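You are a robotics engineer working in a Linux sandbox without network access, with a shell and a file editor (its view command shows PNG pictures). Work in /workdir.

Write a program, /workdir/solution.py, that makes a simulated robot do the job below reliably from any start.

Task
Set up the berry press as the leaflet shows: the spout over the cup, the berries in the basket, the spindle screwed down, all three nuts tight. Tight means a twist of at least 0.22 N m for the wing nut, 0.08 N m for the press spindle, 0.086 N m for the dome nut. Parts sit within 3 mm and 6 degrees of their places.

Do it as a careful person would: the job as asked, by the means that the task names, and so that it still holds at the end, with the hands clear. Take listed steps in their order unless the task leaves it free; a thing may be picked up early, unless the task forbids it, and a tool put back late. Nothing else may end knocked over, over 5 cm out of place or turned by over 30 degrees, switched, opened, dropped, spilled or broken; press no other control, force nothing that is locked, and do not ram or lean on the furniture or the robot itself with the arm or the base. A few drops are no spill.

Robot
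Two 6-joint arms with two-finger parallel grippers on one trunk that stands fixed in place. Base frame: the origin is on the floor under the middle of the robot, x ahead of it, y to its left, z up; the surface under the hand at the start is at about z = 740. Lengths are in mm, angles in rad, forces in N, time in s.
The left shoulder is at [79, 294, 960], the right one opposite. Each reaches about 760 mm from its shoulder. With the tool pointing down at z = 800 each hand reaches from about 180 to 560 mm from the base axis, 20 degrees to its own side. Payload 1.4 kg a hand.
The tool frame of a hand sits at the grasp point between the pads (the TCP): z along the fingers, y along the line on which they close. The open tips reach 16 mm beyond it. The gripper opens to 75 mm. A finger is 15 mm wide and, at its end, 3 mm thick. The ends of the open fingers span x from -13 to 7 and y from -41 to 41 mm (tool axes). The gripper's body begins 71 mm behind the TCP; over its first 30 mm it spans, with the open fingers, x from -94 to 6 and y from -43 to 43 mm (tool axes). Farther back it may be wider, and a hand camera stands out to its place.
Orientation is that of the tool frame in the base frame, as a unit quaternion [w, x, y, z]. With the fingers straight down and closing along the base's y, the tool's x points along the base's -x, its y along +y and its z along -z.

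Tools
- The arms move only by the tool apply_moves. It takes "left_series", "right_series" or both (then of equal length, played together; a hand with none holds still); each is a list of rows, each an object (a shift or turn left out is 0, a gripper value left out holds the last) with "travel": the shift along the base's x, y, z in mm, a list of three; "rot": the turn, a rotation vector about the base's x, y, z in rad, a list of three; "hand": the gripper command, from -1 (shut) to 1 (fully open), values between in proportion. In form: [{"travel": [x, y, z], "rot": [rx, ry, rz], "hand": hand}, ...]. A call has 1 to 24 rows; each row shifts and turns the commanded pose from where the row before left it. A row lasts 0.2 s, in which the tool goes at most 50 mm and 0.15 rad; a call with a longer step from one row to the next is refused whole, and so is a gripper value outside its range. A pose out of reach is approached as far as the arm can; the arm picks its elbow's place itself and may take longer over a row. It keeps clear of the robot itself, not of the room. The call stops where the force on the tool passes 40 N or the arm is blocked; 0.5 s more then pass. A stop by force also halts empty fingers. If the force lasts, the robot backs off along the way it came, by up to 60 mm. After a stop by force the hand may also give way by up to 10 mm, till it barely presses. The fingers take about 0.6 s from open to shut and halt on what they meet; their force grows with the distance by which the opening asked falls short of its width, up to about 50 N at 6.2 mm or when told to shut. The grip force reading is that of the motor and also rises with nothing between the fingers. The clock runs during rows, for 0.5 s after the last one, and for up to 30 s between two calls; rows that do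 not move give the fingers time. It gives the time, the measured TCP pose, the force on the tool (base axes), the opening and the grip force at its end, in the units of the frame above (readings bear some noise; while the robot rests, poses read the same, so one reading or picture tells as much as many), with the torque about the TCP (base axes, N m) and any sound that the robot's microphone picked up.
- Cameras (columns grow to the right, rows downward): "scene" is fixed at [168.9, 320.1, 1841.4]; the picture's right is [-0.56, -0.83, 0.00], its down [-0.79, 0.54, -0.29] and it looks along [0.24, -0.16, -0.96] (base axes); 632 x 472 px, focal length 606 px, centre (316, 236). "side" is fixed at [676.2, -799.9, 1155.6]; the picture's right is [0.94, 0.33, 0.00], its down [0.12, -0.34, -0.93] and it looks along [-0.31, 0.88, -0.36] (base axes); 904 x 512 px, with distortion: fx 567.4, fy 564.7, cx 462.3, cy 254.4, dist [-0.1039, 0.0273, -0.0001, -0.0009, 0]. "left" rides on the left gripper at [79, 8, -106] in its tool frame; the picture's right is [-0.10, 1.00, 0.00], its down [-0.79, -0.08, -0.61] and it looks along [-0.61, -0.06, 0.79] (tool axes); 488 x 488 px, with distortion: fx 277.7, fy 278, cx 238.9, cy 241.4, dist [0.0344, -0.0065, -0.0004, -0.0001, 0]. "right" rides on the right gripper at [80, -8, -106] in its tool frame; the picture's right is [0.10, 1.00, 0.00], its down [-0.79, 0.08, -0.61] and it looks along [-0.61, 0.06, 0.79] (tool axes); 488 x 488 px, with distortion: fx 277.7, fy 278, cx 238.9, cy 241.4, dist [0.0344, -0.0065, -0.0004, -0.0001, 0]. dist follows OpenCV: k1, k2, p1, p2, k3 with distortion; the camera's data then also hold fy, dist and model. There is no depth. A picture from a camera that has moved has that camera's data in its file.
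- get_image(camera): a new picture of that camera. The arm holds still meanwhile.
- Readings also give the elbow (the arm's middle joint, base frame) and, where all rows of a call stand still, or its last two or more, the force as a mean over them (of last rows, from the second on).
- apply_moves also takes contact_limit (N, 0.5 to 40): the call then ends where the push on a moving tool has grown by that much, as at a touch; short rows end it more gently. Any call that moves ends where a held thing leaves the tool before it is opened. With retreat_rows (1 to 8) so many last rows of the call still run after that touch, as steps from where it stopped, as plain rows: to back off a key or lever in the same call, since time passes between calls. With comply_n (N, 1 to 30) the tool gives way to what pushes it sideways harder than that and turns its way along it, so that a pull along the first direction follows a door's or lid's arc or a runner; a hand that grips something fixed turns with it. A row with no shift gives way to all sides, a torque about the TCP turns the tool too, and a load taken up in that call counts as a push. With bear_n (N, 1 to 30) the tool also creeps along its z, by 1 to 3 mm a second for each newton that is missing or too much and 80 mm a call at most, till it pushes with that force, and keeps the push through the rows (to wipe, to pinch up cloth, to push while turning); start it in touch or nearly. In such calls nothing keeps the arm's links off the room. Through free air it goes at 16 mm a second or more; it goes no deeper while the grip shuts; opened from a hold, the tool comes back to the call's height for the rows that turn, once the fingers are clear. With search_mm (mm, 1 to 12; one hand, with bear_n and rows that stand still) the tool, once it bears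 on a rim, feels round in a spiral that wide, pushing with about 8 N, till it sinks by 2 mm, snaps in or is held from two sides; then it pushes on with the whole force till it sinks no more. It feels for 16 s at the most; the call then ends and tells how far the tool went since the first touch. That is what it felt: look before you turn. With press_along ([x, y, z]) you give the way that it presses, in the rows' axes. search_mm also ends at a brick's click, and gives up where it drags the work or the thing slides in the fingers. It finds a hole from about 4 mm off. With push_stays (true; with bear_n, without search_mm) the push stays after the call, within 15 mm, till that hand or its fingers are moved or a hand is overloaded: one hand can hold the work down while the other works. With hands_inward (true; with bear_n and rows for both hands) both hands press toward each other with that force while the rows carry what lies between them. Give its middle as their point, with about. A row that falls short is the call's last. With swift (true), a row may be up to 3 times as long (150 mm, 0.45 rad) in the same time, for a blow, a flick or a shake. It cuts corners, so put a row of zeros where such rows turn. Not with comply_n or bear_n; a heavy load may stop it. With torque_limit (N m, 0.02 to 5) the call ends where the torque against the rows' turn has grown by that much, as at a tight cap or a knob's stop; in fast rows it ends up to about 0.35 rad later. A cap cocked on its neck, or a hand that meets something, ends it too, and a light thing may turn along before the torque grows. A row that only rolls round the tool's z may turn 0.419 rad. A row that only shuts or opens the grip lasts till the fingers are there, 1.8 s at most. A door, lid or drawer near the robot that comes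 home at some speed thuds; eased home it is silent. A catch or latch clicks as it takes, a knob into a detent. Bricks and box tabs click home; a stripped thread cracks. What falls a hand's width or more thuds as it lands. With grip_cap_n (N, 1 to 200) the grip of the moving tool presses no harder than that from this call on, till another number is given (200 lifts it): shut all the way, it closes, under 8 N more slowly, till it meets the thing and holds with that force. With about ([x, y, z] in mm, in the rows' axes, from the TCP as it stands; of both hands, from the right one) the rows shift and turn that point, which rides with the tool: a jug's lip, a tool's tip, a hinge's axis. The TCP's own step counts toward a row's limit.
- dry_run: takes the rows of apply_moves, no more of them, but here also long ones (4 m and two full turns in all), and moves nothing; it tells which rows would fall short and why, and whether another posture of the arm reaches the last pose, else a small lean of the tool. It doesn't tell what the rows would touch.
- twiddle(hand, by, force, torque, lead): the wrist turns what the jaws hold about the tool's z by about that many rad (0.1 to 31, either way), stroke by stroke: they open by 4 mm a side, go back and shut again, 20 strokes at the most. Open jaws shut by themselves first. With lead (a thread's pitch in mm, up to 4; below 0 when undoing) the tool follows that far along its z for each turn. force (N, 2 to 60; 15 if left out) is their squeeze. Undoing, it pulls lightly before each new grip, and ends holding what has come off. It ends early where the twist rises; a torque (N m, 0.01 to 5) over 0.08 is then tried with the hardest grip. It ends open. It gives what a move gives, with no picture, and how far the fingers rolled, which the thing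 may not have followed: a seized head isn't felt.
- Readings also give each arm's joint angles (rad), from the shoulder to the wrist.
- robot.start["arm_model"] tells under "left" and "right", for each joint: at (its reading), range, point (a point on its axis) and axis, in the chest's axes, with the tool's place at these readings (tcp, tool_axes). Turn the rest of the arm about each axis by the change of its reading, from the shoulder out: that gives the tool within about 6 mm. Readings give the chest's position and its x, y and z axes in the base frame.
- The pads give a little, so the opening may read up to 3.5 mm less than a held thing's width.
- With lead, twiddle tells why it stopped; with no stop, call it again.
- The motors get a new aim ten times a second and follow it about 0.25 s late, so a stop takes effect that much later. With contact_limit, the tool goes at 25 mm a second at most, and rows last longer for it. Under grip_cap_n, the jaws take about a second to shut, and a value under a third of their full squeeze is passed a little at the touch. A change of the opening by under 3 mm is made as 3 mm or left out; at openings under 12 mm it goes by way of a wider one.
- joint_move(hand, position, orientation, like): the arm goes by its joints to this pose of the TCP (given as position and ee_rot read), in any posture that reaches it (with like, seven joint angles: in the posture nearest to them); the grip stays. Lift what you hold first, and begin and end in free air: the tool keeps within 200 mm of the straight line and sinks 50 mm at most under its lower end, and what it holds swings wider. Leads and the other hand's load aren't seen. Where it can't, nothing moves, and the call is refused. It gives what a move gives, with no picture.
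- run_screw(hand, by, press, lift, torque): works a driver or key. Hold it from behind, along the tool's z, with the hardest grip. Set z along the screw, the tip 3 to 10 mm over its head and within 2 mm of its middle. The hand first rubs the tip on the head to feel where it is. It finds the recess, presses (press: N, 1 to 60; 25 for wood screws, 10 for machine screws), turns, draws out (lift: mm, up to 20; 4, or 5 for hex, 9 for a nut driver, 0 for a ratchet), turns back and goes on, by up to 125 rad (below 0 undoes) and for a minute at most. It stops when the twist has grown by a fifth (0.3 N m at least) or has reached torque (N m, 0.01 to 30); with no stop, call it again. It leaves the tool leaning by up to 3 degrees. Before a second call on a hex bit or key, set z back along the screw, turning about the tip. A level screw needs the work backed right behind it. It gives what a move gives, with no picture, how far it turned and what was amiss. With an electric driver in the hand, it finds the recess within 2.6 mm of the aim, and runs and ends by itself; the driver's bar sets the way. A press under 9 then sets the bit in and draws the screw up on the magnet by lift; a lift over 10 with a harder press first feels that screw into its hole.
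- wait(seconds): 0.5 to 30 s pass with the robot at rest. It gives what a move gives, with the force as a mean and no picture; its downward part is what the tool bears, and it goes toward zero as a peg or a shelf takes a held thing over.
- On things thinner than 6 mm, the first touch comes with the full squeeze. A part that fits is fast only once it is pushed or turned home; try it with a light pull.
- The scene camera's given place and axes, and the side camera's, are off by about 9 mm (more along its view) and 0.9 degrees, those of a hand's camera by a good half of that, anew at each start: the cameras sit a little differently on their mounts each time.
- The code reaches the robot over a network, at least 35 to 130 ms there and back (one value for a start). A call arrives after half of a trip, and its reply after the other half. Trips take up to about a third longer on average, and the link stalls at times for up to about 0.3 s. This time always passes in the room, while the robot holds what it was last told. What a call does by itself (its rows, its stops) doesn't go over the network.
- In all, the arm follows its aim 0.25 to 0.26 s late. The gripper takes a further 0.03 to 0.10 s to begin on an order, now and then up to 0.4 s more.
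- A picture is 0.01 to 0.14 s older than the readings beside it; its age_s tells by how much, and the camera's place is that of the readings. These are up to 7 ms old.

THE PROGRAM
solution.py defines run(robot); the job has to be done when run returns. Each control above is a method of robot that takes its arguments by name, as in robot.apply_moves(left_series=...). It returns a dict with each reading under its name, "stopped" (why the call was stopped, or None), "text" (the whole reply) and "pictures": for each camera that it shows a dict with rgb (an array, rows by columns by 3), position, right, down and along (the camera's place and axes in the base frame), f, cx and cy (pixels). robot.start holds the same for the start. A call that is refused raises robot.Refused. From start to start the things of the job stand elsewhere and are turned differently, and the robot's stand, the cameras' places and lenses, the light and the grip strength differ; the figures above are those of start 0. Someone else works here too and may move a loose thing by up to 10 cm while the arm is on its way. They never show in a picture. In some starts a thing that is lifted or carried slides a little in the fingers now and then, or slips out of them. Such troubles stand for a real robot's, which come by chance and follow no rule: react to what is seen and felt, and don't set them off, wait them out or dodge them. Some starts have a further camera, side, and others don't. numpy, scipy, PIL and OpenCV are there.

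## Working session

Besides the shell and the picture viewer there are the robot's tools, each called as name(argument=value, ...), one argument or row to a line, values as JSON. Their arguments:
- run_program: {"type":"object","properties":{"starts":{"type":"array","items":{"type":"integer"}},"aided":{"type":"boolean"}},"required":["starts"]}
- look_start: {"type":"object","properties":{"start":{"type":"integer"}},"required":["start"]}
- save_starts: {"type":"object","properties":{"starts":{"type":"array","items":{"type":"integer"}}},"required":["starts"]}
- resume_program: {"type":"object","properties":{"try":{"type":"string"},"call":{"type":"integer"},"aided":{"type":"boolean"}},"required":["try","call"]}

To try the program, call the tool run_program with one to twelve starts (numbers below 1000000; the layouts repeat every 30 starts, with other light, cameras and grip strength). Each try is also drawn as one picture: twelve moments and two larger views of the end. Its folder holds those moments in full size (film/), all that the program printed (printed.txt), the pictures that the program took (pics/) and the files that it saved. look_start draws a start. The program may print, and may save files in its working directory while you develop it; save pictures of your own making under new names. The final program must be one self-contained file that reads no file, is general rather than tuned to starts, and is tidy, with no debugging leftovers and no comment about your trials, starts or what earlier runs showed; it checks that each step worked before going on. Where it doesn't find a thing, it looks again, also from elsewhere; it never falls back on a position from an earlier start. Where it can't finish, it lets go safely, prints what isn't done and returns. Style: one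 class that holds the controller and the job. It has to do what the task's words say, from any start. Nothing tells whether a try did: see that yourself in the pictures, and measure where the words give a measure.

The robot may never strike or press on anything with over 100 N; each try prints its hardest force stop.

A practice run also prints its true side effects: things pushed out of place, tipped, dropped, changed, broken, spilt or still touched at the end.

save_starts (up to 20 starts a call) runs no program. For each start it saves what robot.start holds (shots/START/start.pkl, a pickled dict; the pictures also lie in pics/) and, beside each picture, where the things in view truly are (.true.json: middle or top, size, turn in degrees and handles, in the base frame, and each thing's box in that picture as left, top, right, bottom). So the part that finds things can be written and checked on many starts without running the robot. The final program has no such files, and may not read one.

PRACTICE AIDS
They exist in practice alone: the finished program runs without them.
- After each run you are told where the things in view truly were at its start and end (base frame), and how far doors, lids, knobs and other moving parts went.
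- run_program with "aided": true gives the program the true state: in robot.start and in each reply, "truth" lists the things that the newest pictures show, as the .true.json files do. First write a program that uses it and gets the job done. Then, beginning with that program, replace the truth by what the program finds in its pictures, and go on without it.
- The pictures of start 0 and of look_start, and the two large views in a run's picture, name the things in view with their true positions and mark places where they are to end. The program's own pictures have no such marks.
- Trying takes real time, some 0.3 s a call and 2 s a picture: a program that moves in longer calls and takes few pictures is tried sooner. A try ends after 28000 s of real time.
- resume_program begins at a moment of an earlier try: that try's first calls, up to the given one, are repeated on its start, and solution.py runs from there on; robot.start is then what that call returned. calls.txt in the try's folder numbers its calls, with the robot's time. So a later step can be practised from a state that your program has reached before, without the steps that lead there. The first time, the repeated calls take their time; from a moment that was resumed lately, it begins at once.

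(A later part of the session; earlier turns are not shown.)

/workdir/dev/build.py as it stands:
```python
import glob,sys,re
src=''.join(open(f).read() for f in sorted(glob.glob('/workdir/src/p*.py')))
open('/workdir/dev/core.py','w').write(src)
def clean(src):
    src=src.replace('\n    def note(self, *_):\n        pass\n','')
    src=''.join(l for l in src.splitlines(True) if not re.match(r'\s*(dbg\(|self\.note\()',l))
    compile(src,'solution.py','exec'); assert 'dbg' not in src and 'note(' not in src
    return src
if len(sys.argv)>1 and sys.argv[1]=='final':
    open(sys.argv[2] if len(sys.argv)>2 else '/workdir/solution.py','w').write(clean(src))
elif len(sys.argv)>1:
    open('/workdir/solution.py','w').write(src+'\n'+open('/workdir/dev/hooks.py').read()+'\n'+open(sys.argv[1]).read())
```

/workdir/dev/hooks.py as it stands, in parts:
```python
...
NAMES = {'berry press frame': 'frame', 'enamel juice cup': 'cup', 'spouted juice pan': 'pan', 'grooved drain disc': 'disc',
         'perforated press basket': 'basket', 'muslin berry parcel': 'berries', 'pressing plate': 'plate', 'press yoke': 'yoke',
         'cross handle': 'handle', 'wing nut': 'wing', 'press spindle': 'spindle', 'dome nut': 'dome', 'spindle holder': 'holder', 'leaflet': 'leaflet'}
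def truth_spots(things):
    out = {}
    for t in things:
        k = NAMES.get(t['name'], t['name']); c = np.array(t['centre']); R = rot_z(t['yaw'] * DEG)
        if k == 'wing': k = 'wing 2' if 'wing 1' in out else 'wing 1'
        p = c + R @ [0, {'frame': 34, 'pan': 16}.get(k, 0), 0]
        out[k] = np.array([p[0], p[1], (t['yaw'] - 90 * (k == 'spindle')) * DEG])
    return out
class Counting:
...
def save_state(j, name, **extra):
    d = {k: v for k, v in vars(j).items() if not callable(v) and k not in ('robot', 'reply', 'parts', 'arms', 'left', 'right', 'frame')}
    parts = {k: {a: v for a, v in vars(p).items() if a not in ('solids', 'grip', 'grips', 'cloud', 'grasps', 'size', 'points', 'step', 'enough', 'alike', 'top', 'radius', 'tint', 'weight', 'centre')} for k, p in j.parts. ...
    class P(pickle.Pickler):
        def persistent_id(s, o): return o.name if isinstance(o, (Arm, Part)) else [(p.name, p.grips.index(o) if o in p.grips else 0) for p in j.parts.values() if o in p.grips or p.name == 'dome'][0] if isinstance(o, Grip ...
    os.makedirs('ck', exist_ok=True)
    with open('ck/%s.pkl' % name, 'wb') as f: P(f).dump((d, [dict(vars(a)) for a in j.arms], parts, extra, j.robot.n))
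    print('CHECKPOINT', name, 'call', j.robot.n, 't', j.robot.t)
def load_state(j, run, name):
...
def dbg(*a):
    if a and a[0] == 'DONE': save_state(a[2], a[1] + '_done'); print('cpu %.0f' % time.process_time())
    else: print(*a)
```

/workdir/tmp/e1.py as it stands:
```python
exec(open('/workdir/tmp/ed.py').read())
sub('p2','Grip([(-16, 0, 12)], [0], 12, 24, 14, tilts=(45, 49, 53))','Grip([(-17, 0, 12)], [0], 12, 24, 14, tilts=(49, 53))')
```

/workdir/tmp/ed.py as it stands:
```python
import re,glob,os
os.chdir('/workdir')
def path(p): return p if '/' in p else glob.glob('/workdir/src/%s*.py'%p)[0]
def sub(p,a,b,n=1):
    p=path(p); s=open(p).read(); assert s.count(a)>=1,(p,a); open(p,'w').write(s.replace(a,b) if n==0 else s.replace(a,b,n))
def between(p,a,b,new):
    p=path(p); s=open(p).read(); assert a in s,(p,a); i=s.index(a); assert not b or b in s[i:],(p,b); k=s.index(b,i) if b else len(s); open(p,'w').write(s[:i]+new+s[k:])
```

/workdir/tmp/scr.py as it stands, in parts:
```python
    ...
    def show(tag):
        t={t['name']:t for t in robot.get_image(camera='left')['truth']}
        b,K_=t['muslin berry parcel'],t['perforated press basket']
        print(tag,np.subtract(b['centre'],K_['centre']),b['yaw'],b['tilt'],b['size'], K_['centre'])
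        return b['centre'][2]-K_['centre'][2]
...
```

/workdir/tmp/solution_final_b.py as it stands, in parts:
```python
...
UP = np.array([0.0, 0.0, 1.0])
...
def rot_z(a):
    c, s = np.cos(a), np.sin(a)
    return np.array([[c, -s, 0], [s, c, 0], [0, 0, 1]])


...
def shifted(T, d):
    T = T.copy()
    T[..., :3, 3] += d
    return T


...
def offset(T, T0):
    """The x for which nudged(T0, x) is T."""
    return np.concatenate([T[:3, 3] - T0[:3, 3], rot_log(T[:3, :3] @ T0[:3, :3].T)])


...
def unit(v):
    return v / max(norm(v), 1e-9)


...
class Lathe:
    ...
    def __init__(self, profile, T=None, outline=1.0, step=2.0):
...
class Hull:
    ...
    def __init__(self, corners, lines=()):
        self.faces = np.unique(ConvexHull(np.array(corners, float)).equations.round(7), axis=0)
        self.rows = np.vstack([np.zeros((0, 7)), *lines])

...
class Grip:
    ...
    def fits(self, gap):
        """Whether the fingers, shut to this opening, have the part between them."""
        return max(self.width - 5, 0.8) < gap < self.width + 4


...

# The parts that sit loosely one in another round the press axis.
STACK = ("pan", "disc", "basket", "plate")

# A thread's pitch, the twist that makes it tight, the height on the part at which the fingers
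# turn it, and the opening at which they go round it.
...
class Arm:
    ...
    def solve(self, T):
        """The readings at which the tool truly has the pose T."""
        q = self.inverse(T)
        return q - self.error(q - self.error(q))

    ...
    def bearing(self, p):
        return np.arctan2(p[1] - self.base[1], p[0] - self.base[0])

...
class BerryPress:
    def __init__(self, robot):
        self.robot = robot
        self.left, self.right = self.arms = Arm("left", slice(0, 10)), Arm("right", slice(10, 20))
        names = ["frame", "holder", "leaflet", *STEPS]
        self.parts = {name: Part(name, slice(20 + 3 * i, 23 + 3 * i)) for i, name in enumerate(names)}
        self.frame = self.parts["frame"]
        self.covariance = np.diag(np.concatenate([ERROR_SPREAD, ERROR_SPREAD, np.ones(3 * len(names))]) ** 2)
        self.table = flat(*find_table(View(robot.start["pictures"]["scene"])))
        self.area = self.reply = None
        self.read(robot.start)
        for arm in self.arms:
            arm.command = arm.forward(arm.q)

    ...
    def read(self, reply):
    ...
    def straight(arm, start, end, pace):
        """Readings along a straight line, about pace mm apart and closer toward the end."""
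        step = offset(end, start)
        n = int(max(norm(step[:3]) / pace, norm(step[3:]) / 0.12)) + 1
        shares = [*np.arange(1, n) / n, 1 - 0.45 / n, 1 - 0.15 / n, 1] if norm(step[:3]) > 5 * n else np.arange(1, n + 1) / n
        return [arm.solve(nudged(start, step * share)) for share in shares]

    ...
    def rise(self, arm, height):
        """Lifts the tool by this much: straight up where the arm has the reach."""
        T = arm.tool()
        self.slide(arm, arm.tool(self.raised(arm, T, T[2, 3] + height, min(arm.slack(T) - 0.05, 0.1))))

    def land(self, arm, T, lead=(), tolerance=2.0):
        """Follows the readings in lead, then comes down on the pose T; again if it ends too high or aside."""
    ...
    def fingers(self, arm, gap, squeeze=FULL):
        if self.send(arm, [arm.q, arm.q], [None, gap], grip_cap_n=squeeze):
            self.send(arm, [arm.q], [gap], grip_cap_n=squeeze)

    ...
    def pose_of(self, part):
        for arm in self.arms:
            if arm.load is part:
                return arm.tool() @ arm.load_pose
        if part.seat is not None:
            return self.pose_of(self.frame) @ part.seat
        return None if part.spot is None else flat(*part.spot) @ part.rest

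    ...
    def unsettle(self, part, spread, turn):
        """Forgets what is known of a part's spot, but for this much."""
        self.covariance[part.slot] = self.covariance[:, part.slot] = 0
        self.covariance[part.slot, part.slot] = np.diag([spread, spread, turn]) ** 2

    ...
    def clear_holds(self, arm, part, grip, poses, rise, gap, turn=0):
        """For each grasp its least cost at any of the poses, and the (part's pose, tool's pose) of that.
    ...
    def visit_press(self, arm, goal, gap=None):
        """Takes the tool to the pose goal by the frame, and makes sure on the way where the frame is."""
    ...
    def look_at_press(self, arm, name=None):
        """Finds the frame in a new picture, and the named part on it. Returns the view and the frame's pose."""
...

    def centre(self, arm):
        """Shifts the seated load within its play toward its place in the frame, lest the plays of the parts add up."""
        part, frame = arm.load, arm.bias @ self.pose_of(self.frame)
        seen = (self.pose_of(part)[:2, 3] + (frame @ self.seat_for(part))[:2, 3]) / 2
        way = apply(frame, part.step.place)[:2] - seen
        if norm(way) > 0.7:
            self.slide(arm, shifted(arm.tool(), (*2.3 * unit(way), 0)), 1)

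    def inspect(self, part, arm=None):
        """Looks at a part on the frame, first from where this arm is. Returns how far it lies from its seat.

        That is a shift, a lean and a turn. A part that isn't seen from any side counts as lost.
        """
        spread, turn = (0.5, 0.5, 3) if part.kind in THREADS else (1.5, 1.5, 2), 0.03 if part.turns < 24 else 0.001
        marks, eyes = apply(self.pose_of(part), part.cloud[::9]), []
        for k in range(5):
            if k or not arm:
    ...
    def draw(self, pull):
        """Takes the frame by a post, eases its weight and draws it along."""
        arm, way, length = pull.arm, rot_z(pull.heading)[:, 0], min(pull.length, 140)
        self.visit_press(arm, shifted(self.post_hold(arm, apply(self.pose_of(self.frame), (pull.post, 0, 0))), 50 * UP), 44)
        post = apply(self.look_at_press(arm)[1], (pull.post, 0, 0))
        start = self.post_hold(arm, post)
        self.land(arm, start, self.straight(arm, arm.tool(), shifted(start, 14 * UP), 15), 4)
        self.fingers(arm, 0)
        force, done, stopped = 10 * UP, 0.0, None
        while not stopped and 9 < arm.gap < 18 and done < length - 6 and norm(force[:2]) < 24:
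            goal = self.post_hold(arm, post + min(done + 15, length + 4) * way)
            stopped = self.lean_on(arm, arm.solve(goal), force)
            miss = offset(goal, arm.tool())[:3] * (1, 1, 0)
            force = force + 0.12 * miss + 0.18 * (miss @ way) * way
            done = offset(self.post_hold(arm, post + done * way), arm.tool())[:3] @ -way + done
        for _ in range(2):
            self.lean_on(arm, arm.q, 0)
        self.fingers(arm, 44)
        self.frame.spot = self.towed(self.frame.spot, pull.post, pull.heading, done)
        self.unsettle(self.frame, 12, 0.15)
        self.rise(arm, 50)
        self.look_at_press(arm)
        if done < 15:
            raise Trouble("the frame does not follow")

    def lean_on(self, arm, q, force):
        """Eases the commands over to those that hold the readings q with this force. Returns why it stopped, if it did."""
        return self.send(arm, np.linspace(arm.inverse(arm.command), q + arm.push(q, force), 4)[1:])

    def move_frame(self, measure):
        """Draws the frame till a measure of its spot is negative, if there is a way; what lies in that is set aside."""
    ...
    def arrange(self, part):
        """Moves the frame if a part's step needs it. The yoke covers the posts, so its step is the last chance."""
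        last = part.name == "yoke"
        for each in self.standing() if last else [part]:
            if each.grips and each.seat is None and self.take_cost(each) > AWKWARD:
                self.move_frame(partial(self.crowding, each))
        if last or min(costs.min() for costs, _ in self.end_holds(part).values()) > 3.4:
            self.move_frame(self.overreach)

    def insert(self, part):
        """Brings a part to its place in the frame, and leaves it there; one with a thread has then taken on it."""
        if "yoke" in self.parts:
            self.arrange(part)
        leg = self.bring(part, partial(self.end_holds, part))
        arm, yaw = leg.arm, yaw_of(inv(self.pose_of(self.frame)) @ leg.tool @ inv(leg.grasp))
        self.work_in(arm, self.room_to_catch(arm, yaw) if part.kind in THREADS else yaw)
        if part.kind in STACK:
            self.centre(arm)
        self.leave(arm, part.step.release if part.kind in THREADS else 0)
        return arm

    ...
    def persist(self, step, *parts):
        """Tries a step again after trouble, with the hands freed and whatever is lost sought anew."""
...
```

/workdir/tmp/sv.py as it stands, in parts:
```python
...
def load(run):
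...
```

```bash
cd /workdir && python3 - <<'EOF'
exec(open('tmp/ed.py').read())
between('p7','    def centre(self, arm):','    def inspect(self',"""    def creep(self, arm, way):
        \"\"\"Pushes sideways ever harder till the hand has gone this short way with what it grips, and relaxes.\"\"\"
        goal, force = shifted(arm.tool(), way), np.zeros(3)
        for _ in range(14):
            miss = offset(goal, arm.tool())[:3] * (1, 1, 0)
            dbg("   creep", miss, force)
            if miss @ unit(way) < 0.4 or self.lean_on(arm, arm.solve(goal), force):
                break
            force += 0.4 * unit(miss)
        self.lean_on(arm, arm.q, 0)

    def square_up(self, part):
        \"\"\"Shifts a part that sits loosely in the frame, with all that is in it, onto the press axis.\"\"\"
        options, grip, here = [], part.grip, self.pose_of(part)
        for arm in self.arms:
            costs, holds = self.clear_holds(arm, part, grip, [here], 45, grip.open)
            options += [(costs[k], arm, inv(here) @ tool) for k, (_, tool) in holds.items()]
        dbg("SQUARE", [(round(cost, 1), arm.name) for cost, arm, _ in options])
        if not options:
            return
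        _, arm, grasp = min(options, key=lambda option: option[0])
        self.visit_press(arm, shifted(here @ grasp, 45 * UP), grip.open)
        for _ in range(3):
            frame = self.look_at_press(arm, part.name)[1]
            way = -frame[:3, :2] @ part.seat[:2, 3]
            dbg("   way", way)
            if norm(way) < 1:
                return
            tool = frame @ part.seat @ grasp
            self.land(arm, tool, self.straight(arm, arm.tool(), shifted(tool, 14 * UP), 15))
            self.fingers(arm, 0)
            dbg("   gripped", arm.gap, show(offset(arm.tool(), tool)))
            if grip.fits(arm.gap):
                self.creep(arm, way)
                part.seat[:2, 3] = 0
            self.fingers(arm, grip.open)
            self.rise(arm, 45)

""")
sub('pb',"""        if part.kind in STACK:
            self.centre(arm)
""","")
sub('pb','''        """Moves the frame if a part's step needs it. The yoke covers the posts, so its step is the last chance."""''',
'''        """Moves the frame if a part's step needs it. The yoke covers the posts, so its step is the last chance.

        The plays of the parts under the basket add up, and a pull shakes it to their end, so it is then squared up.
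        """''')
sub('pb',"""            self.move_frame(self.overreach)
""","""            self.move_frame(self.overreach)
        if last and not self.squared:
            self.squared = True
            self.square_up(self.parts["basket"])
""")
sub('p5',"        self.area = self.reply = None\n","        self.area = self.reply = None\n        self.squared = False\n")
sub('p9',"        self.unsettle(self.frame, 12, 0.15)\n","        self.unsettle(self.frame, 12, 0.15)\n        self.squared = False\n")
between('p2','# The parts that sit loosely one in another',"# A thread's pitch","")
EOF
python3 dev/build.py
cat > dev/t_q.py <<'EOF'

def report(j, tag, arm=None):
    j.robot.get_image(camera='scene'); seen = {NAMES.get(t['name']): t for t in j.robot.truth}
    for a in j.arms:
        if 'basket' not in seen or 'berries' not in seen or 'frame' not in seen:
            j.robot.get_image(camera=a.name); seen = {**{NAMES.get(t['name']): t for t in j.robot.truth}, **seen}
    S = truth_spots(list(seen.values()))
    if 'frame' not in S: return print('TRUE', tag, 'no frame')
    ax = S['frame'][:2]; arm = arm or j.left; M = rot_z(-arm.bearing(ax))[:2, :2]
    print('TRUE', tag, arm.name, ' '.join('%s %s' % (k, (M @ (S[k][:2] - ax)).round(1)) for k in ('pan', 'disc', 'basket', 'plate', 'berries') if k in S), 'z', [seen[k]['centre'][2] for k in ('basket', 'plate') if k in seen])
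def hook(j):
    creep, lap, sq = j.creep, j.look_at_press, j.square_up; j.on = None
    def c2(arm, way): report(j, 'gripped', arm); creep(arm, way); report(j, 'crept', arm)
    def l2(arm, name=None):
        r = lap(arm, name)
        if name == 'basket' and j.on is not None: j.on = arm; report(j, 'hover seen %s' % (rot_z(-arm.bearing(r[1][:3, 3])) @ r[1][:3, :2] @ j.parts['basket'].seat[:2, 3])[:2].round(1), arm)
        return r
    def s2(part):
        save_state(j, 'square'); j.on = j.left; sq(part); report(j, 'END', j.on); j.on = None
    j.creep, j.look_at_press, j.square_up = c2, l2, s2
def run(robot):
    robot = Counting(robot); j = BerryPress.__new__(BerryPress); st = os.getcwd().split('start')[-1]
    try:
        if robot.start['time_s'] > 1:
            real = robot.start; robot.start = dict(real, pictures=pickle.load(open('/workdir/shots/22/start.pkl', 'rb'))['pictures']); j.__init__(robot)
            load_state(j, *RESUME[st]); j.read(real); hook(j)
        else:
            j.__init__(robot); hook(j); j.persist(j.survey)
            for k in ('pan', 'disc', 'basket', 'berries', 'plate'):
                j.persist(j.mount, j.parts[k]); dbg('DONE', k, j)
        j.squared = False
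        j.persist(j.arrange, j.parts['yoke'])
    except Exception:
        print('CRASH', traceback.format_exc())
    print('END t', robot.t, 'cpu', time.process_time(), 'calls', robot.n)
RESUME = {'179': ('057_start179', 'plate_done'), '180': ('057_start180', 'plate_done'), '182': ('057_start182', 'plate_done'), '183': ('057_start183', 'plate_done'), '187': ('057_start187', 'plate_done')}
EOF
cat > tmp/stub_q.py <<'EOF'
for f in ('core', 'hooks', 't_q'): exec(compile(open('/workdir/dev/%s.py' % f).read(), f, 'exec'))
EOF
grep -H "CHECKPOINT plate_done\|^PULLS" runs/057_start1*/out.txt | cut -c1-150; cat dev/t_u.py | head -20
```

```text
runs/057_start179/out.txt:PULLS [609.09   3.99  -1.71] [('left', -80.0, 108, np.float64(200.0)), ('left', 80.0, 192, np.float64(200.0)), ('left', -80.
runs/057_start179/out.txt:PULLS [592.47 139.11  -1.33] [('left', 80.0, 180, np.float64(200.0)), ('left', -80.0, 132, np.float64(80.0))] []
runs/057_start179/out.txt:PULLS [514.64 120.48  -2.11] [('left', -80.0, 132, np.float64(120.0)), ('left', 80.0, 180, np.float64(60.0))] []
runs/057_start179/out.txt:PULLS [486.75 192.15  -1.49] [('left', 80.0, 180, np.float64(80.0))] []
runs/057_start179/out.txt:CHECKPOINT plate_done call 255 t 504.6
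runs/057_start180/out.txt:CHECKPOINT plate_done call 209 t 643.9
runs/057_start180/out.txt:PULLS [479.38 131.37  -1.2 ] [('left', -80.0, 144, np.float64(140.0))] []
runs/057_start181/out.txt:CHECKPOINT plate_done call 190 t 413.0
runs/057_start182/out.txt:CHECKPOINT plate_done call 146 t 340.1
runs/057_start183/out.txt:CHECKPOINT plate_done call 150 t 343.4
runs/057_start184/out.txt:CHECKPOINT plate_done call 138 t 320.8
runs/057_start184/out.txt:PULLS [540.95  31.74  -1.81] [('left', -80.0, 180, np.float64(40.0)), ('left', -80.0, 144, np.float64(240.0))] []
runs/057_start184/out.txt:PULLS [519.07  44.21  -1.58] [('left', -80.0, 144, np.float64(240.0))] []
runs/057_start184/out.txt:PULLS [456.14 140.17  -0.93] [('left', -80.0, 144, np.float64(100.0))] []
runs/057_start185/out.txt:PULLS [384.4  100.62   0.37] [('left', 80.0, 48, np.float64(80.0))] []
runs/057_start185/out.txt:CHECKPOINT plate_done call 220 t 462.0
runs/057_start185/out.txt:PULLS [438.17 152.74   0.49] [('left', -80.0, 192, np.float64(60.0))] []
runs/057_start186/out.txt:CHECKPOINT plate_done call 144 t 332.0
runs/057_start186/out.txt:PULLS [542.37  78.72  -0.24] [('left', -80.0, 132, np.float64(220.0))] []
runs/057_start186/out.txt:PULLS [447.22 166.96  -0.42] [('right', -80.0, 156, np.float64(80.0))] []
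runs/057_start187/out.txt:CHECKPOINT plate_done call 148 t 365.8
runs/057_start187/out.txt:PULLS [450.66  95.74   0.55] [('left', 80.0, 144, np.float64(80.0))] []
runs/057_start188/out.txt:CHECKPOINT plate_done call 160 t 379.2
runs/057_start188/out.txt:PULLS [458.05  48.95   0.41] [('left', 80.0, 132, np.float64(140.0))] []
runs/057_start189/out.txt:CHECKPOINT plate_done call 209 t 461.6
runs/057_start189/out.txt:PULLS [476.66  44.38   3.01] [('left', 80.0, 120, np.float64(180.0))] []
runs/057_start189/out.txt:PULLS [391.71 113.4    2.39] [('left', 80.0, 96, np.float64(60.0))] []
runs/057_start190/out.txt:PULLS [636.2  -81.95   0.45] [('right', -80.0, 240, np.float64(180.0)), ('right', -80.0, 228, np.float64(140.0))] ['yoke', '
runs/057_start190/out.txt:PULLS [636.88 -81.65   0.45] [('right', -80.0, 240, np.float64(200.0)), ('right', -80.0, 216, np.float64(120.0))] ['handle',
runs/057_start190/out.txt:PULLS [637.23 -81.48   0.45] [('right', -80.0, 240, np.float64(200.0)), ('right', -80.0, 216, np.float64(120.0))] []
runs/057_start190/out.txt:PULLS [ 544.84 -174.28    0.89] [('right', -80.0, 240, np.float64(200.0))] []
runs/057_start190/out.txt:PULLS [ 459.91 -281.79    1.14] [('right', 80.0, 156, np.float64(40.0))] []
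runs/057_start190/out.txt:CHECKPOINT plate_done call 420 t 888.1

def run(robot):
    st = int(os.getcwd().split('start')[-1]); robot = Counting(robot)
    globals()['find_table'] = lambda v: (0, 0, 0)
    robot.start['pictures'] = pickle.load(open('/workdir/shots/%d/start.pkl' % (st % 30), 'rb'))['pictures']
    j = BerryPress(robot); load_state(j, '055_start%d' % st, 'end'); j.read(robot.start)
    for p in j.parts.values(): p.fell = False
    rng = np.random.default_rng(1)
    def step(part):
        if part.tilt and part.trust >= FOUND: j.stand_up(part)
        if part.trust < FOUND or part.tilt: raise Trouble('not found standing')
    globals()['TRIES'] = 5
    for name in {3: ['basket', 'yoke', 'wing 1'], 16: ['basket', 'wing 2'], 27: ['cup', 'dome'], 19: ['basket', 'yoke', 'dome']}[st]:
        part = j.parts[name]; part.fell = True; part.trust = 0; part.spot[:2] += rng.normal(0, 25, 2)
        print('=====', name); true_of(j, part.kind)
        try: j.persist(step, part)
        except Trouble as e: print('GAVE UP', e)
        except Exception: print('CRASH', traceback.format_exc())
        for a in j.arms: j.free_hand(a)
        part.trust = max(part.trust, 4)
```

```bash
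cd /workdir && cmp solution.py tmp/solution_final_b.py && echo same_as_final_b; ls src; wc -l src/* solution.py; cat tmp/stub_q.py; cat dev/t_q.py
```

```text
same_as_final_b
p1_geometry.py
p2_models.py
p3_vision.py
p4_arm.py
p5_control.py
p6_plan.py
p7_handle.py
p8_screw.py
p9_drag.py
pa_survey.py
pb_job.py
   244 src/p1_geometry.py
   246 src/p2_models.py
   315 src/p3_vision.py
   159 src/p4_arm.py
   317 src/p5_control.py
   263 src/p6_plan.py
   365 src/p7_handle.py
   129 src/p8_screw.py
   137 src/p9_drag.py
   196 src/pa_survey.py
   131 src/pb_job.py
  2424 solution.py
  4926 total
for f in ('core', 'hooks', 't_q'): exec(compile(open('/workdir/dev/%s.py' % f).read(), f, 'exec'))

def report(j, tag, arm=None):
    j.robot.get_image(camera='scene'); seen = {NAMES.get(t['name']): t for t in j.robot.truth}
    for a in j.arms:
        if 'basket' not in seen or 'berries' not in seen or 'frame' not in seen:
            j.robot.get_image(camera=a.name); seen = {**{NAMES.get(t['name']): t for t in j.robot.truth}, **seen}
    S = truth_spots(list(seen.values()))
    if 'frame' not in S: return print('TRUE', tag, 'no frame')
    ax = S['frame'][:2]; arm = arm or j.left; M = rot_z(-arm.bearing(ax))[:2, :2]
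    print('TRUE', tag, arm.name, ' '.join('%s %s' % (k, (M @ (S[k][:2] - ax)).round(1)) for k in ('pan', 'disc', 'basket', 'plate', 'berries') if k in S), 'z', [seen[k]['centre'][2] for k in ('basket', 'plate') if k in seen])
def hook(j):
    creep, lap, sq = j.creep, j.look_at_press, j.square_up; j.on = None
    def c2(arm, way): report(j, 'gripped', arm); creep(arm, way); report(j, 'crept', arm)
    def l2(arm, name=None):
        r = lap(arm, name)
        if name == 'basket' and j.on is not None: j.on = arm; report(j, 'hover seen %s' % (rot_z(-arm.bearing(r[1][:3, 3])) @ r[1][:3, :2] @ j.parts['basket'].seat[:2, 3])[:2].round(1), arm)
        return r
    def s2(part):
        save_state(j, 'square'); j.on = j.left; sq(part); report(j, 'END', j.on); j.on = None
    j.creep, j.look_at_press, j.square_up = c2, l2, s2
def run(robot):
    robot = Counting(robot); j = BerryPress.__new__(BerryPress); st = os.getcwd().split('start')[-1]
    try:
        if robot.start['time_s'] > 1:
            real = robot.start; robot.start = dict(real, pictures=pickle.load(open('/workdir/shots/22/start.pkl', 'rb'))['pictures']); j.__init__(robot)
            load_state(j, *RESUME[st]); j.read(real); hook(j)
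        else:
            j.__init__(robot); hook(j); j.persist(j.survey)
            for k in ('pan', 'disc', 'basket', 'berries', 'plate'):
                j.persist(j.mount, j.parts[k]); dbg('DONE', k, j)
        j.squared = False
        j.persist(j.arrange, j.parts['yoke'])
    except Exception:
        print('CRASH', traceback.format_exc())
    print('END t', robot.t, 'cpu', time.process_time(), 'calls', robot.n)
RESUME = {'179': ('057_start179', 'plate_done'), '180': ('057_start180', 'plate_done'), '182': ('057_start182', 'plate_done'), '183': ('057_start183', 'plate_done'), '187': ('057_start187', 'plate_done')}
```

```bash
cd /workdir && diff -r tmp/src_ctx19a src
```

```text
diff -r tmp/src_ctx19a/p2_models.py src/p2_models.py
183,185d182
< # The parts that sit loosely one in another round the press axis.
< STACK = ("pan", "disc", "basket", "plate")
< 
diff -r tmp/src_ctx19a/p5_control.py src/p5_control.py
34a35
>         self.squared = False
diff -r tmp/src_ctx19a/p7_handle.py src/p7_handle.py
289,296c289,325
<     def centre(self, arm):
<         """Shifts the seated load within its play toward its place in the frame, lest the plays of the parts add up."""
<         part, frame = arm.load, arm.bias @ self.pose_of(self.frame)
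<         seen = (self.pose_of(part)[:2, 3] + (frame @ self.seat_for(part))[:2, 3]) / 2
<         way = apply(frame, part.step.place)[:2] - seen
<         dbg("   centre", way)
<         if norm(way) > 0.7:
<             self.slide(arm, shifted(arm.tool(), (*2.3 * unit(way), 0)), 1)
---
>     def creep(self, arm, way):
>         """Pushes sideways ever harder till the hand has gone this short way with what it grips, and relaxes."""
>         goal, force = shifted(arm.tool(), way), np.zeros(3)
>         for _ in range(14):
>             miss = offset(goal, arm.tool())[:3] * (1, 1, 0)
>             dbg("   creep", miss, force)
>             if miss @ unit(way) < 0.4 or self.lean_on(arm, arm.solve(goal), force):
>                 break
>             force += 0.4 * unit(miss)
>         self.lean_on(arm, arm.q, 0)
> 
>     def square_up(self, part):
>         """Shifts a part that sits loosely in the frame, with all that is in it, onto the press axis."""
>         options, grip, here = [], part.grip, self.pose_of(part)
>         for arm in self.arms:
>             costs, holds = self.clear_holds(arm, part, grip, [here], 45, grip.open)
>             options += [(costs[k], arm, inv(here) @ tool) for k, (_, tool) in holds.items()]
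>         dbg("SQUARE", [(round(cost, 1), arm.name) for cost, arm, _ in options])
>         if not options:
>             return
>         _, arm, grasp = min(options, key=lambda option: option[0])
>         self.visit_press(arm, shifted(here @ grasp, 45 * UP), grip.open)
>         for _ in range(3):
>             frame = self.look_at_press(arm, part.name)[1]
>             way = -frame[:3, :2] @ part.seat[:2, 3]
>             dbg("   way", way)
>             if norm(way) < 1:
>                 return
>             tool = frame @ part.seat @ grasp
>             self.land(arm, tool, self.straight(arm, arm.tool(), shifted(tool, 14 * UP), 15))
>             self.fingers(arm, 0)
>             dbg("   gripped", arm.gap, show(offset(arm.tool(), tool)))
>             if grip.fits(arm.gap):
>                 self.creep(arm, way)
>                 part.seat[:2, 3] = 0
>             self.fingers(arm, grip.open)
>             self.rise(arm, 45)
diff -r tmp/src_ctx19a/p9_drag.py src/p9_drag.py
113a114
>         self.squared = False
diff -r tmp/src_ctx19a/pb_job.py src/pb_job.py
5c5,8
<         """Moves the frame if a part's step needs it. The yoke covers the posts, so its step is the last chance."""
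---
>         """Moves the frame if a part's step needs it. The yoke covers the posts, so its step is the last chance.
> 
>         The plays of the parts under the basket add up, and a pull shakes it to their end, so it is then squared up.
>         """
11a15,17
>         if last and not self.squared:
>             self.squared = True
>             self.square_up(self.parts["basket"])
20,21d25
<         if part.kind in STACK:
<             self.centre(arm)
```

```bash
cd /workdir && python3 dev/build.py && cp tmp/stub_q.py solution.py && cat dev/hooks.py && cat dev/t_u.py && sed -n 1,131p src/pb_job.py
```

```text
import sys, pickle, time, os, traceback
ORDER = list(STEPS)
np.set_printoptions(precision=2, suppress=True, linewidth=200)
sys.stdout = open('out.txt', 'w', buffering=1)
NAMES = {'berry press frame': 'frame', 'enamel juice cup': 'cup', 'spouted juice pan': 'pan', 'grooved drain disc': 'disc',
         'perforated press basket': 'basket', 'muslin berry parcel': 'berries', 'pressing plate': 'plate', 'press yoke': 'yoke',
         'cross handle': 'handle', 'wing nut': 'wing', 'press spindle': 'spindle', 'dome nut': 'dome', 'spindle holder': 'holder', 'leaflet': 'leaflet'}
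def truth_spots(things):
    out = {}
    for t in things:
        k = NAMES.get(t['name'], t['name']); c = np.array(t['centre']); R = rot_z(t['yaw'] * DEG)
        if k == 'wing': k = 'wing 2' if 'wing 1' in out else 'wing 1'
        p = c + R @ [0, {'frame': 34, 'pan': 16}.get(k, 0), 0]
        out[k] = np.array([p[0], p[1], (t['yaw'] - 90 * (k == 'spindle')) * DEG])
    return out
class Counting:
    def __init__(s, robot): s.r = robot; s.n = 0; s.start = robot.start; s.Refused = robot.Refused; s.log = []; s.truth = robot.start.get('truth'); s.t = 0
    def __getattr__(s, k):
        f = getattr(s.r, k)
        def g(**kw):
            r = f(**kw); s.n += 1
            if 'truth' in r and r['truth']: s.truth = r['truth']
            s.t = r.get('time_s', s.t)
            with open('calls.pkl', 'ab') as fh: pickle.dump((s.n, k, kw, {a: b for a, b in r.items() if a != 'pictures'}), fh)
            if r.get('stopped'): print('   !! call', s.n, k, 'stopped:', r['stopped'])
            snd = [l for l in r.get('text', '').split('\n') if 'sound' in l or 'heard' in l]
            if snd: print('   !! call', s.n, snd)
            return r
        return g
def overlay(view, items, name, sc=2):
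    im = cv2.resize(view.rgb[:, :, ::-1], None, fx=sc, fy=sc, interpolation=cv2.INTER_CUBIC)
    for px, col in zip(items, [(0, 255, 0), (255, 255, 0), (255, 0, 255), (0, 255, 255)] * 5):
        for u, v in px:
            cv2.circle(im, (int(((u + .5) * sc - .5) * 16), int(((v + .5) * sc - .5) * 16)), 9, col, -1, cv2.LINE_AA, 4)
    os.makedirs('ov', exist_ok=True); cv2.imwrite('ov/%s.jpg' % name, im, [1, 88])
def show(x): return np.r_[x[:3], np.array(x[3:]) / DEG].round(2)
def _true_rel(j, part, T):
    if not j.robot.truth or part.spot is not None: return ''
    th = [t for t in j.robot.truth if NAMES.get(t['name']) == part.kind]; F = truth_spots(j.robot.truth).get('frame')
    if not th or F is None or getattr(j, '_seen', None) is None: return ''
    mid = {'pan': (0, -16, 10)}.get(part.kind, (0, 0, part.points[:, 2].max() / 2))
    mine = apply(inv(j._seen) @ T, mid); t = min(th, key=lambda t: norm(apply(inv(flat(*F)), t['centre']) - mine))
    return 'ERR %s tilt %s' % (j._seen[:3, :3] @ (mine - apply(inv(flat(F[0], F[1], F[2] + wrap(yaw_of(j._seen) - F[2]).clip(-0.009, 0.009))), t['centre'])), t['tilt'])
_lap = BerryPress.look_at_press
def _lap2(j, arm, name=None):
    j._seen = None; v, j._seen = _lap(j, arm, name); return v, j._seen
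BerryPress.look_at_press = _lap2
def _note(j, view, part, T, others, share, x, chi):
    if not hasattr(view, 'tag'): view.tag = '%04d' % j.robot.n; view.items = []
    view.items.append(view.samples(part.solids, T, others)[1]); overlay(view, view.items, view.tag)
    print('   see', view.tag, part.name, 'share %.2f chi %.1f' % (share, chi), show(x), _true_rel(j, part, T))
    os.makedirs('fits', exist_ok=True)
    with open('fits/%s.pkl' % view.tag, 'ab') as f:
        pickle.dump(dict(part=part.name, T=T, cam=view.T, share=share, tools=[(a.name, a.tool(), a.gap, a.load and a.load.name) for a in j.arms],
                         others={p.name: j.pose_of(p) for p in j.parts.values()}, seated=[p.name for p in j.parts.values() if p.seat is not None]), f)
BerryPress.note = _note
def save_state(j, name, **extra):
    d = {k: v for k, v in vars(j).items() if not callable(v) and k not in ('robot', 'reply', 'parts', 'arms', 'left', 'right', 'frame')}
    parts = {k: {a: v for a, v in vars(p).items() if a not in ('solids', 'grip', 'grips', 'cloud', 'grasps', 'size', 'points', 'step', 'enough', 'alike', 'top', 'radius', 'tint', 'weight', 'centre')} for k, p in j.parts.items()}
    class P(pickle.Pickler):
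        def persistent_id(s, o): return o.name if isinstance(o, (Arm, Part)) else [(p.name, p.grips.index(o) if o in p.grips else 0) for p in j.parts.values() if o in p.grips or p.name == 'dome'][0] if isinstance(o, Grip) else None
    os.makedirs('ck', exist_ok=True)
    with open('ck/%s.pkl' % name, 'wb') as f: P(f).dump((d, [dict(vars(a)) for a in j.arms], parts, extra, j.robot.n))
    print('CHECKPOINT', name, 'call', j.robot.n, 't', j.robot.t)
def load_state(j, run, name):
    import glob
    class U(pickle.Unpickler):
        def persistent_load(s, k): return j.parts[k[0]].grips[k[1]] if isinstance(k, tuple) else j.left if k == 'left' else j.right if k == 'right' else j.parts[k]
    d, arms, parts, extra, n = U(open(sorted(glob.glob('/workdir/runs/%s*/ck/%s.pkl' % (run, name)))[0], 'rb')).load()
    vars(j).update(d); j.robot.n = n
    for a, v in zip(j.arms, arms): vars(a).update(v)
    if 'yoke' not in parts or ('yoke_solids' in globals() and parts['yoke']['seat'] is not None and name not in ('x',) and ('_done' in name and ORDER.index(name[:-5]) >= ORDER.index('yoke') or any(parts[k]['seat'] is not None for k in ('wing 1',)))):
        j.frame.solids = SOLIDS['frame'] + yoke_solids(SHOULDER); j.parts.pop('yoke', None); parts.pop('yoke', None)
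    for k, v in parts.items(): vars(j.parts[k]).update({a: b for a, b in v.items() if a != 'grip'}); j.parts[k].lie(v.get('tilt', 90 * (v.get('posture') == 'fallen basket')))
    return extra
def true_of(j, *names, cam='scene'):
    j.robot.get_image(camera=cam)
    for t in j.robot.truth:
        if NAMES.get(t['name']) in names: print('   TRUE', {k: v for k, v in t.items() if k not in ('box', 'size')})
def dbg(*a):
    if a and a[0] == 'DONE': save_state(a[2], a[1] + '_done'); print('cpu %.0f' % time.process_time())
    else: print(*a)

def run(robot):
    st = int(os.getcwd().split('start')[-1]); robot = Counting(robot)
    globals()['find_table'] = lambda v: (0, 0, 0)
    robot.start['pictures'] = pickle.load(open('/workdir/shots/%d/start.pkl' % (st % 30), 'rb'))['pictures']
    j = BerryPress(robot); load_state(j, '055_start%d' % st, 'end'); j.read(robot.start)
    for p in j.parts.values(): p.fell = False
    rng = np.random.default_rng(1)
    def step(part):
        if part.tilt and part.trust >= FOUND: j.stand_up(part)
        if part.trust < FOUND or part.tilt: raise Trouble('not found standing')
    globals()['TRIES'] = 5
    for name in {3: ['basket', 'yoke', 'wing 1'], 16: ['basket', 'wing 2'], 27: ['cup', 'dome'], 19: ['basket', 'yoke', 'dome']}[st]:
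        part = j.parts[name]; part.fell = True; part.trust = 0; part.spot[:2] += rng.normal(0, 25, 2)
        print('=====', name); true_of(j, part.kind)
        try: j.persist(step, part)
        except Trouble as e: print('GAVE UP', e)
        except Exception: print('CRASH', traceback.format_exc())
        for a in j.arms: j.free_hand(a)
        part.trust = max(part.trust, 4)
        print('RESULT', name, part.tilt, part.spot, robot.t); true_of(j, part.kind)

    # ------------------------------------------------------------ the steps

    def arrange(self, part):
        """Moves the frame if a part's step needs it. The yoke covers the posts, so its step is the last chance.

        The plays of the parts under the basket add up, and a pull shakes it to their end, so it is then squared up.
        """
        last = part.name == "yoke"
        for each in self.standing() if last else [part]:
            if each.grips and each.seat is None and self.take_cost(each) > AWKWARD:
                self.move_frame(partial(self.crowding, each))
        if last or min(costs.min() for costs, _ in self.end_holds(part).values()) > 3.4:
            self.move_frame(self.overreach)
        if last and not self.squared:
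            self.squared = True
            self.square_up(self.parts["basket"])

    def insert(self, part):
        """Brings a part to its place in the frame, and leaves it there; one with a thread has then taken on it."""
        if "yoke" in self.parts:
            self.arrange(part)
        leg = self.bring(part, partial(self.end_holds, part))
        arm, yaw = leg.arm, yaw_of(inv(self.pose_of(self.frame)) @ leg.tool @ inv(leg.grasp))
        self.work_in(arm, self.room_to_catch(arm, yaw) if part.kind in THREADS else yaw)
        self.leave(arm, part.step.release if part.kind in THREADS else 0)
        return arm

    def leave(self, arm, height):
        """Lets go of the load, which is to stay this high over its seat."""
        part = arm.load
        yaw = yaw_of(inv(self.pose_of(self.frame)) @ self.pose_of(part))
        part.seat, part.caught = self.seat_for(part) @ pose(rot_z(yaw), height * UP), part.kind in THREADS
        self.let_go(arm, 14 if part.caught else 9, 40)

    def recover(self, part):
        """Looks for what is lost; for the part of this step first on its seat, if it was last near that."""
        if part.trust < FOUND and part.spot is not None and self.frame.trust >= FOUND:
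            seat = self.seat_for(part) @ pose(p=part.step.release * UP * (part.kind in THREADS))
            if norm(part.spot[:2] - (self.pose_of(self.frame) @ seat)[:2, 3]) < 25:
                part.spot, part.seat = None, seat
        if part.seat is not None and (part.caught or part.trust < FOUND):
            try:
                self.inspect(part)
            except Trouble as trouble:
                print("Trouble:", trouble)
        loose = [each for each in self.parts.values() if each.seat is None and each.name != "leaflet"]
        lost = {each.kind for each in loose if each.trust < FOUND}
        if lost:
            self.find_again([each for each in loose if each.kind in lost])

    def mount(self, part):
        """Does the leaflet's step for one part, and checks it."""
        if part.tilt and part.trust >= FOUND:
            self.stand_up(part)
        for thing in (self.frame, part):
            if thing.trust < FOUND or thing.tilt:
                raise Trouble("the %s is not found standing" % thing.name)
        if part.kind in THREADS:
            if not part.caught:
                self.insert(part)
            self.screw_down(part)
        elif part.seat is None or not self.sits_right(part):
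            if not self.sits_right(part, self.insert(part)):
                raise Trouble("the %s does not sit right" % part.name)
        part.seat[2, 3] = self.seat_for(part)[2, 3]
        if part.name == "yoke":
            self.frame.solids = self.frame.solids + yoke_solids(SHOULDER)
            del self.parts["yoke"]

    def free_hand(self, arm):
        """After trouble, gets a hand clear of the work, and puts down what it still holds."""
        arm.command = arm.forward(arm.q)
        self.resync(arm)
        part = arm.load
        if part:
            self.fingers(arm, 0, arm.grip.squeeze)
            if arm.gap < 0.35 * arm.grip.width:
                self.lose(part)
        if not arm.load:
            self.fingers(arm, min(arm.gap + 16, 75))
            return self.rise(arm, 30)
        miss = (inv(self.pose_of(self.frame) @ self.seat_for(part)) @ self.pose_of(part))[:3, 3]
        if norm(miss[:2]) < 15 and miss[2] < part.step.entry + 5:
            if self.stays_put(arm):
                return self.leave(arm, miss[2])
            self.rise(arm, part.step.entry + 10 - miss[2])
        self.set_down(arm)

    def persist(self, step, *parts):
        """Tries a step again after trouble, with the hands freed and whatever is lost sought anew."""
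        for arm in self.arms:
            arm.tried = []
        for attempt in range(TRIES):
            try:
                if attempt:
                    for arm in self.arms:
                        self.free_hand(arm)
                    for part in parts:
                        self.recover(part)
                return step(*parts)
            except (Trouble, self.robot.Refused) as trouble:
                print("Trouble:", trouble)
        raise Trouble("%d tries failed" % TRIES)

    def withdraw(self):
        """Leaves both hands empty and clear of the work."""
        for arm in self.arms:
            self.free_hand(arm)
        for arm in self.arms:
            self.park(arm)

    def work(self):
        to_do = list(STEPS)
        try:
            self.persist(self.survey)
            while to_do:
                self.persist(self.mount, self.parts[to_do[0]])
                dbg("DONE", to_do[0], self)
                del to_do[0]
            print("The press is set up.")
        except Trouble as trouble:
            print("Not done: %s (%s)." % (", ".join(to_do), trouble))
        try:
            self.persist(self.withdraw)
        except Trouble:
            print("The hands could not be withdrawn.")


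def run(robot):
    BerryPress(robot).work()
```

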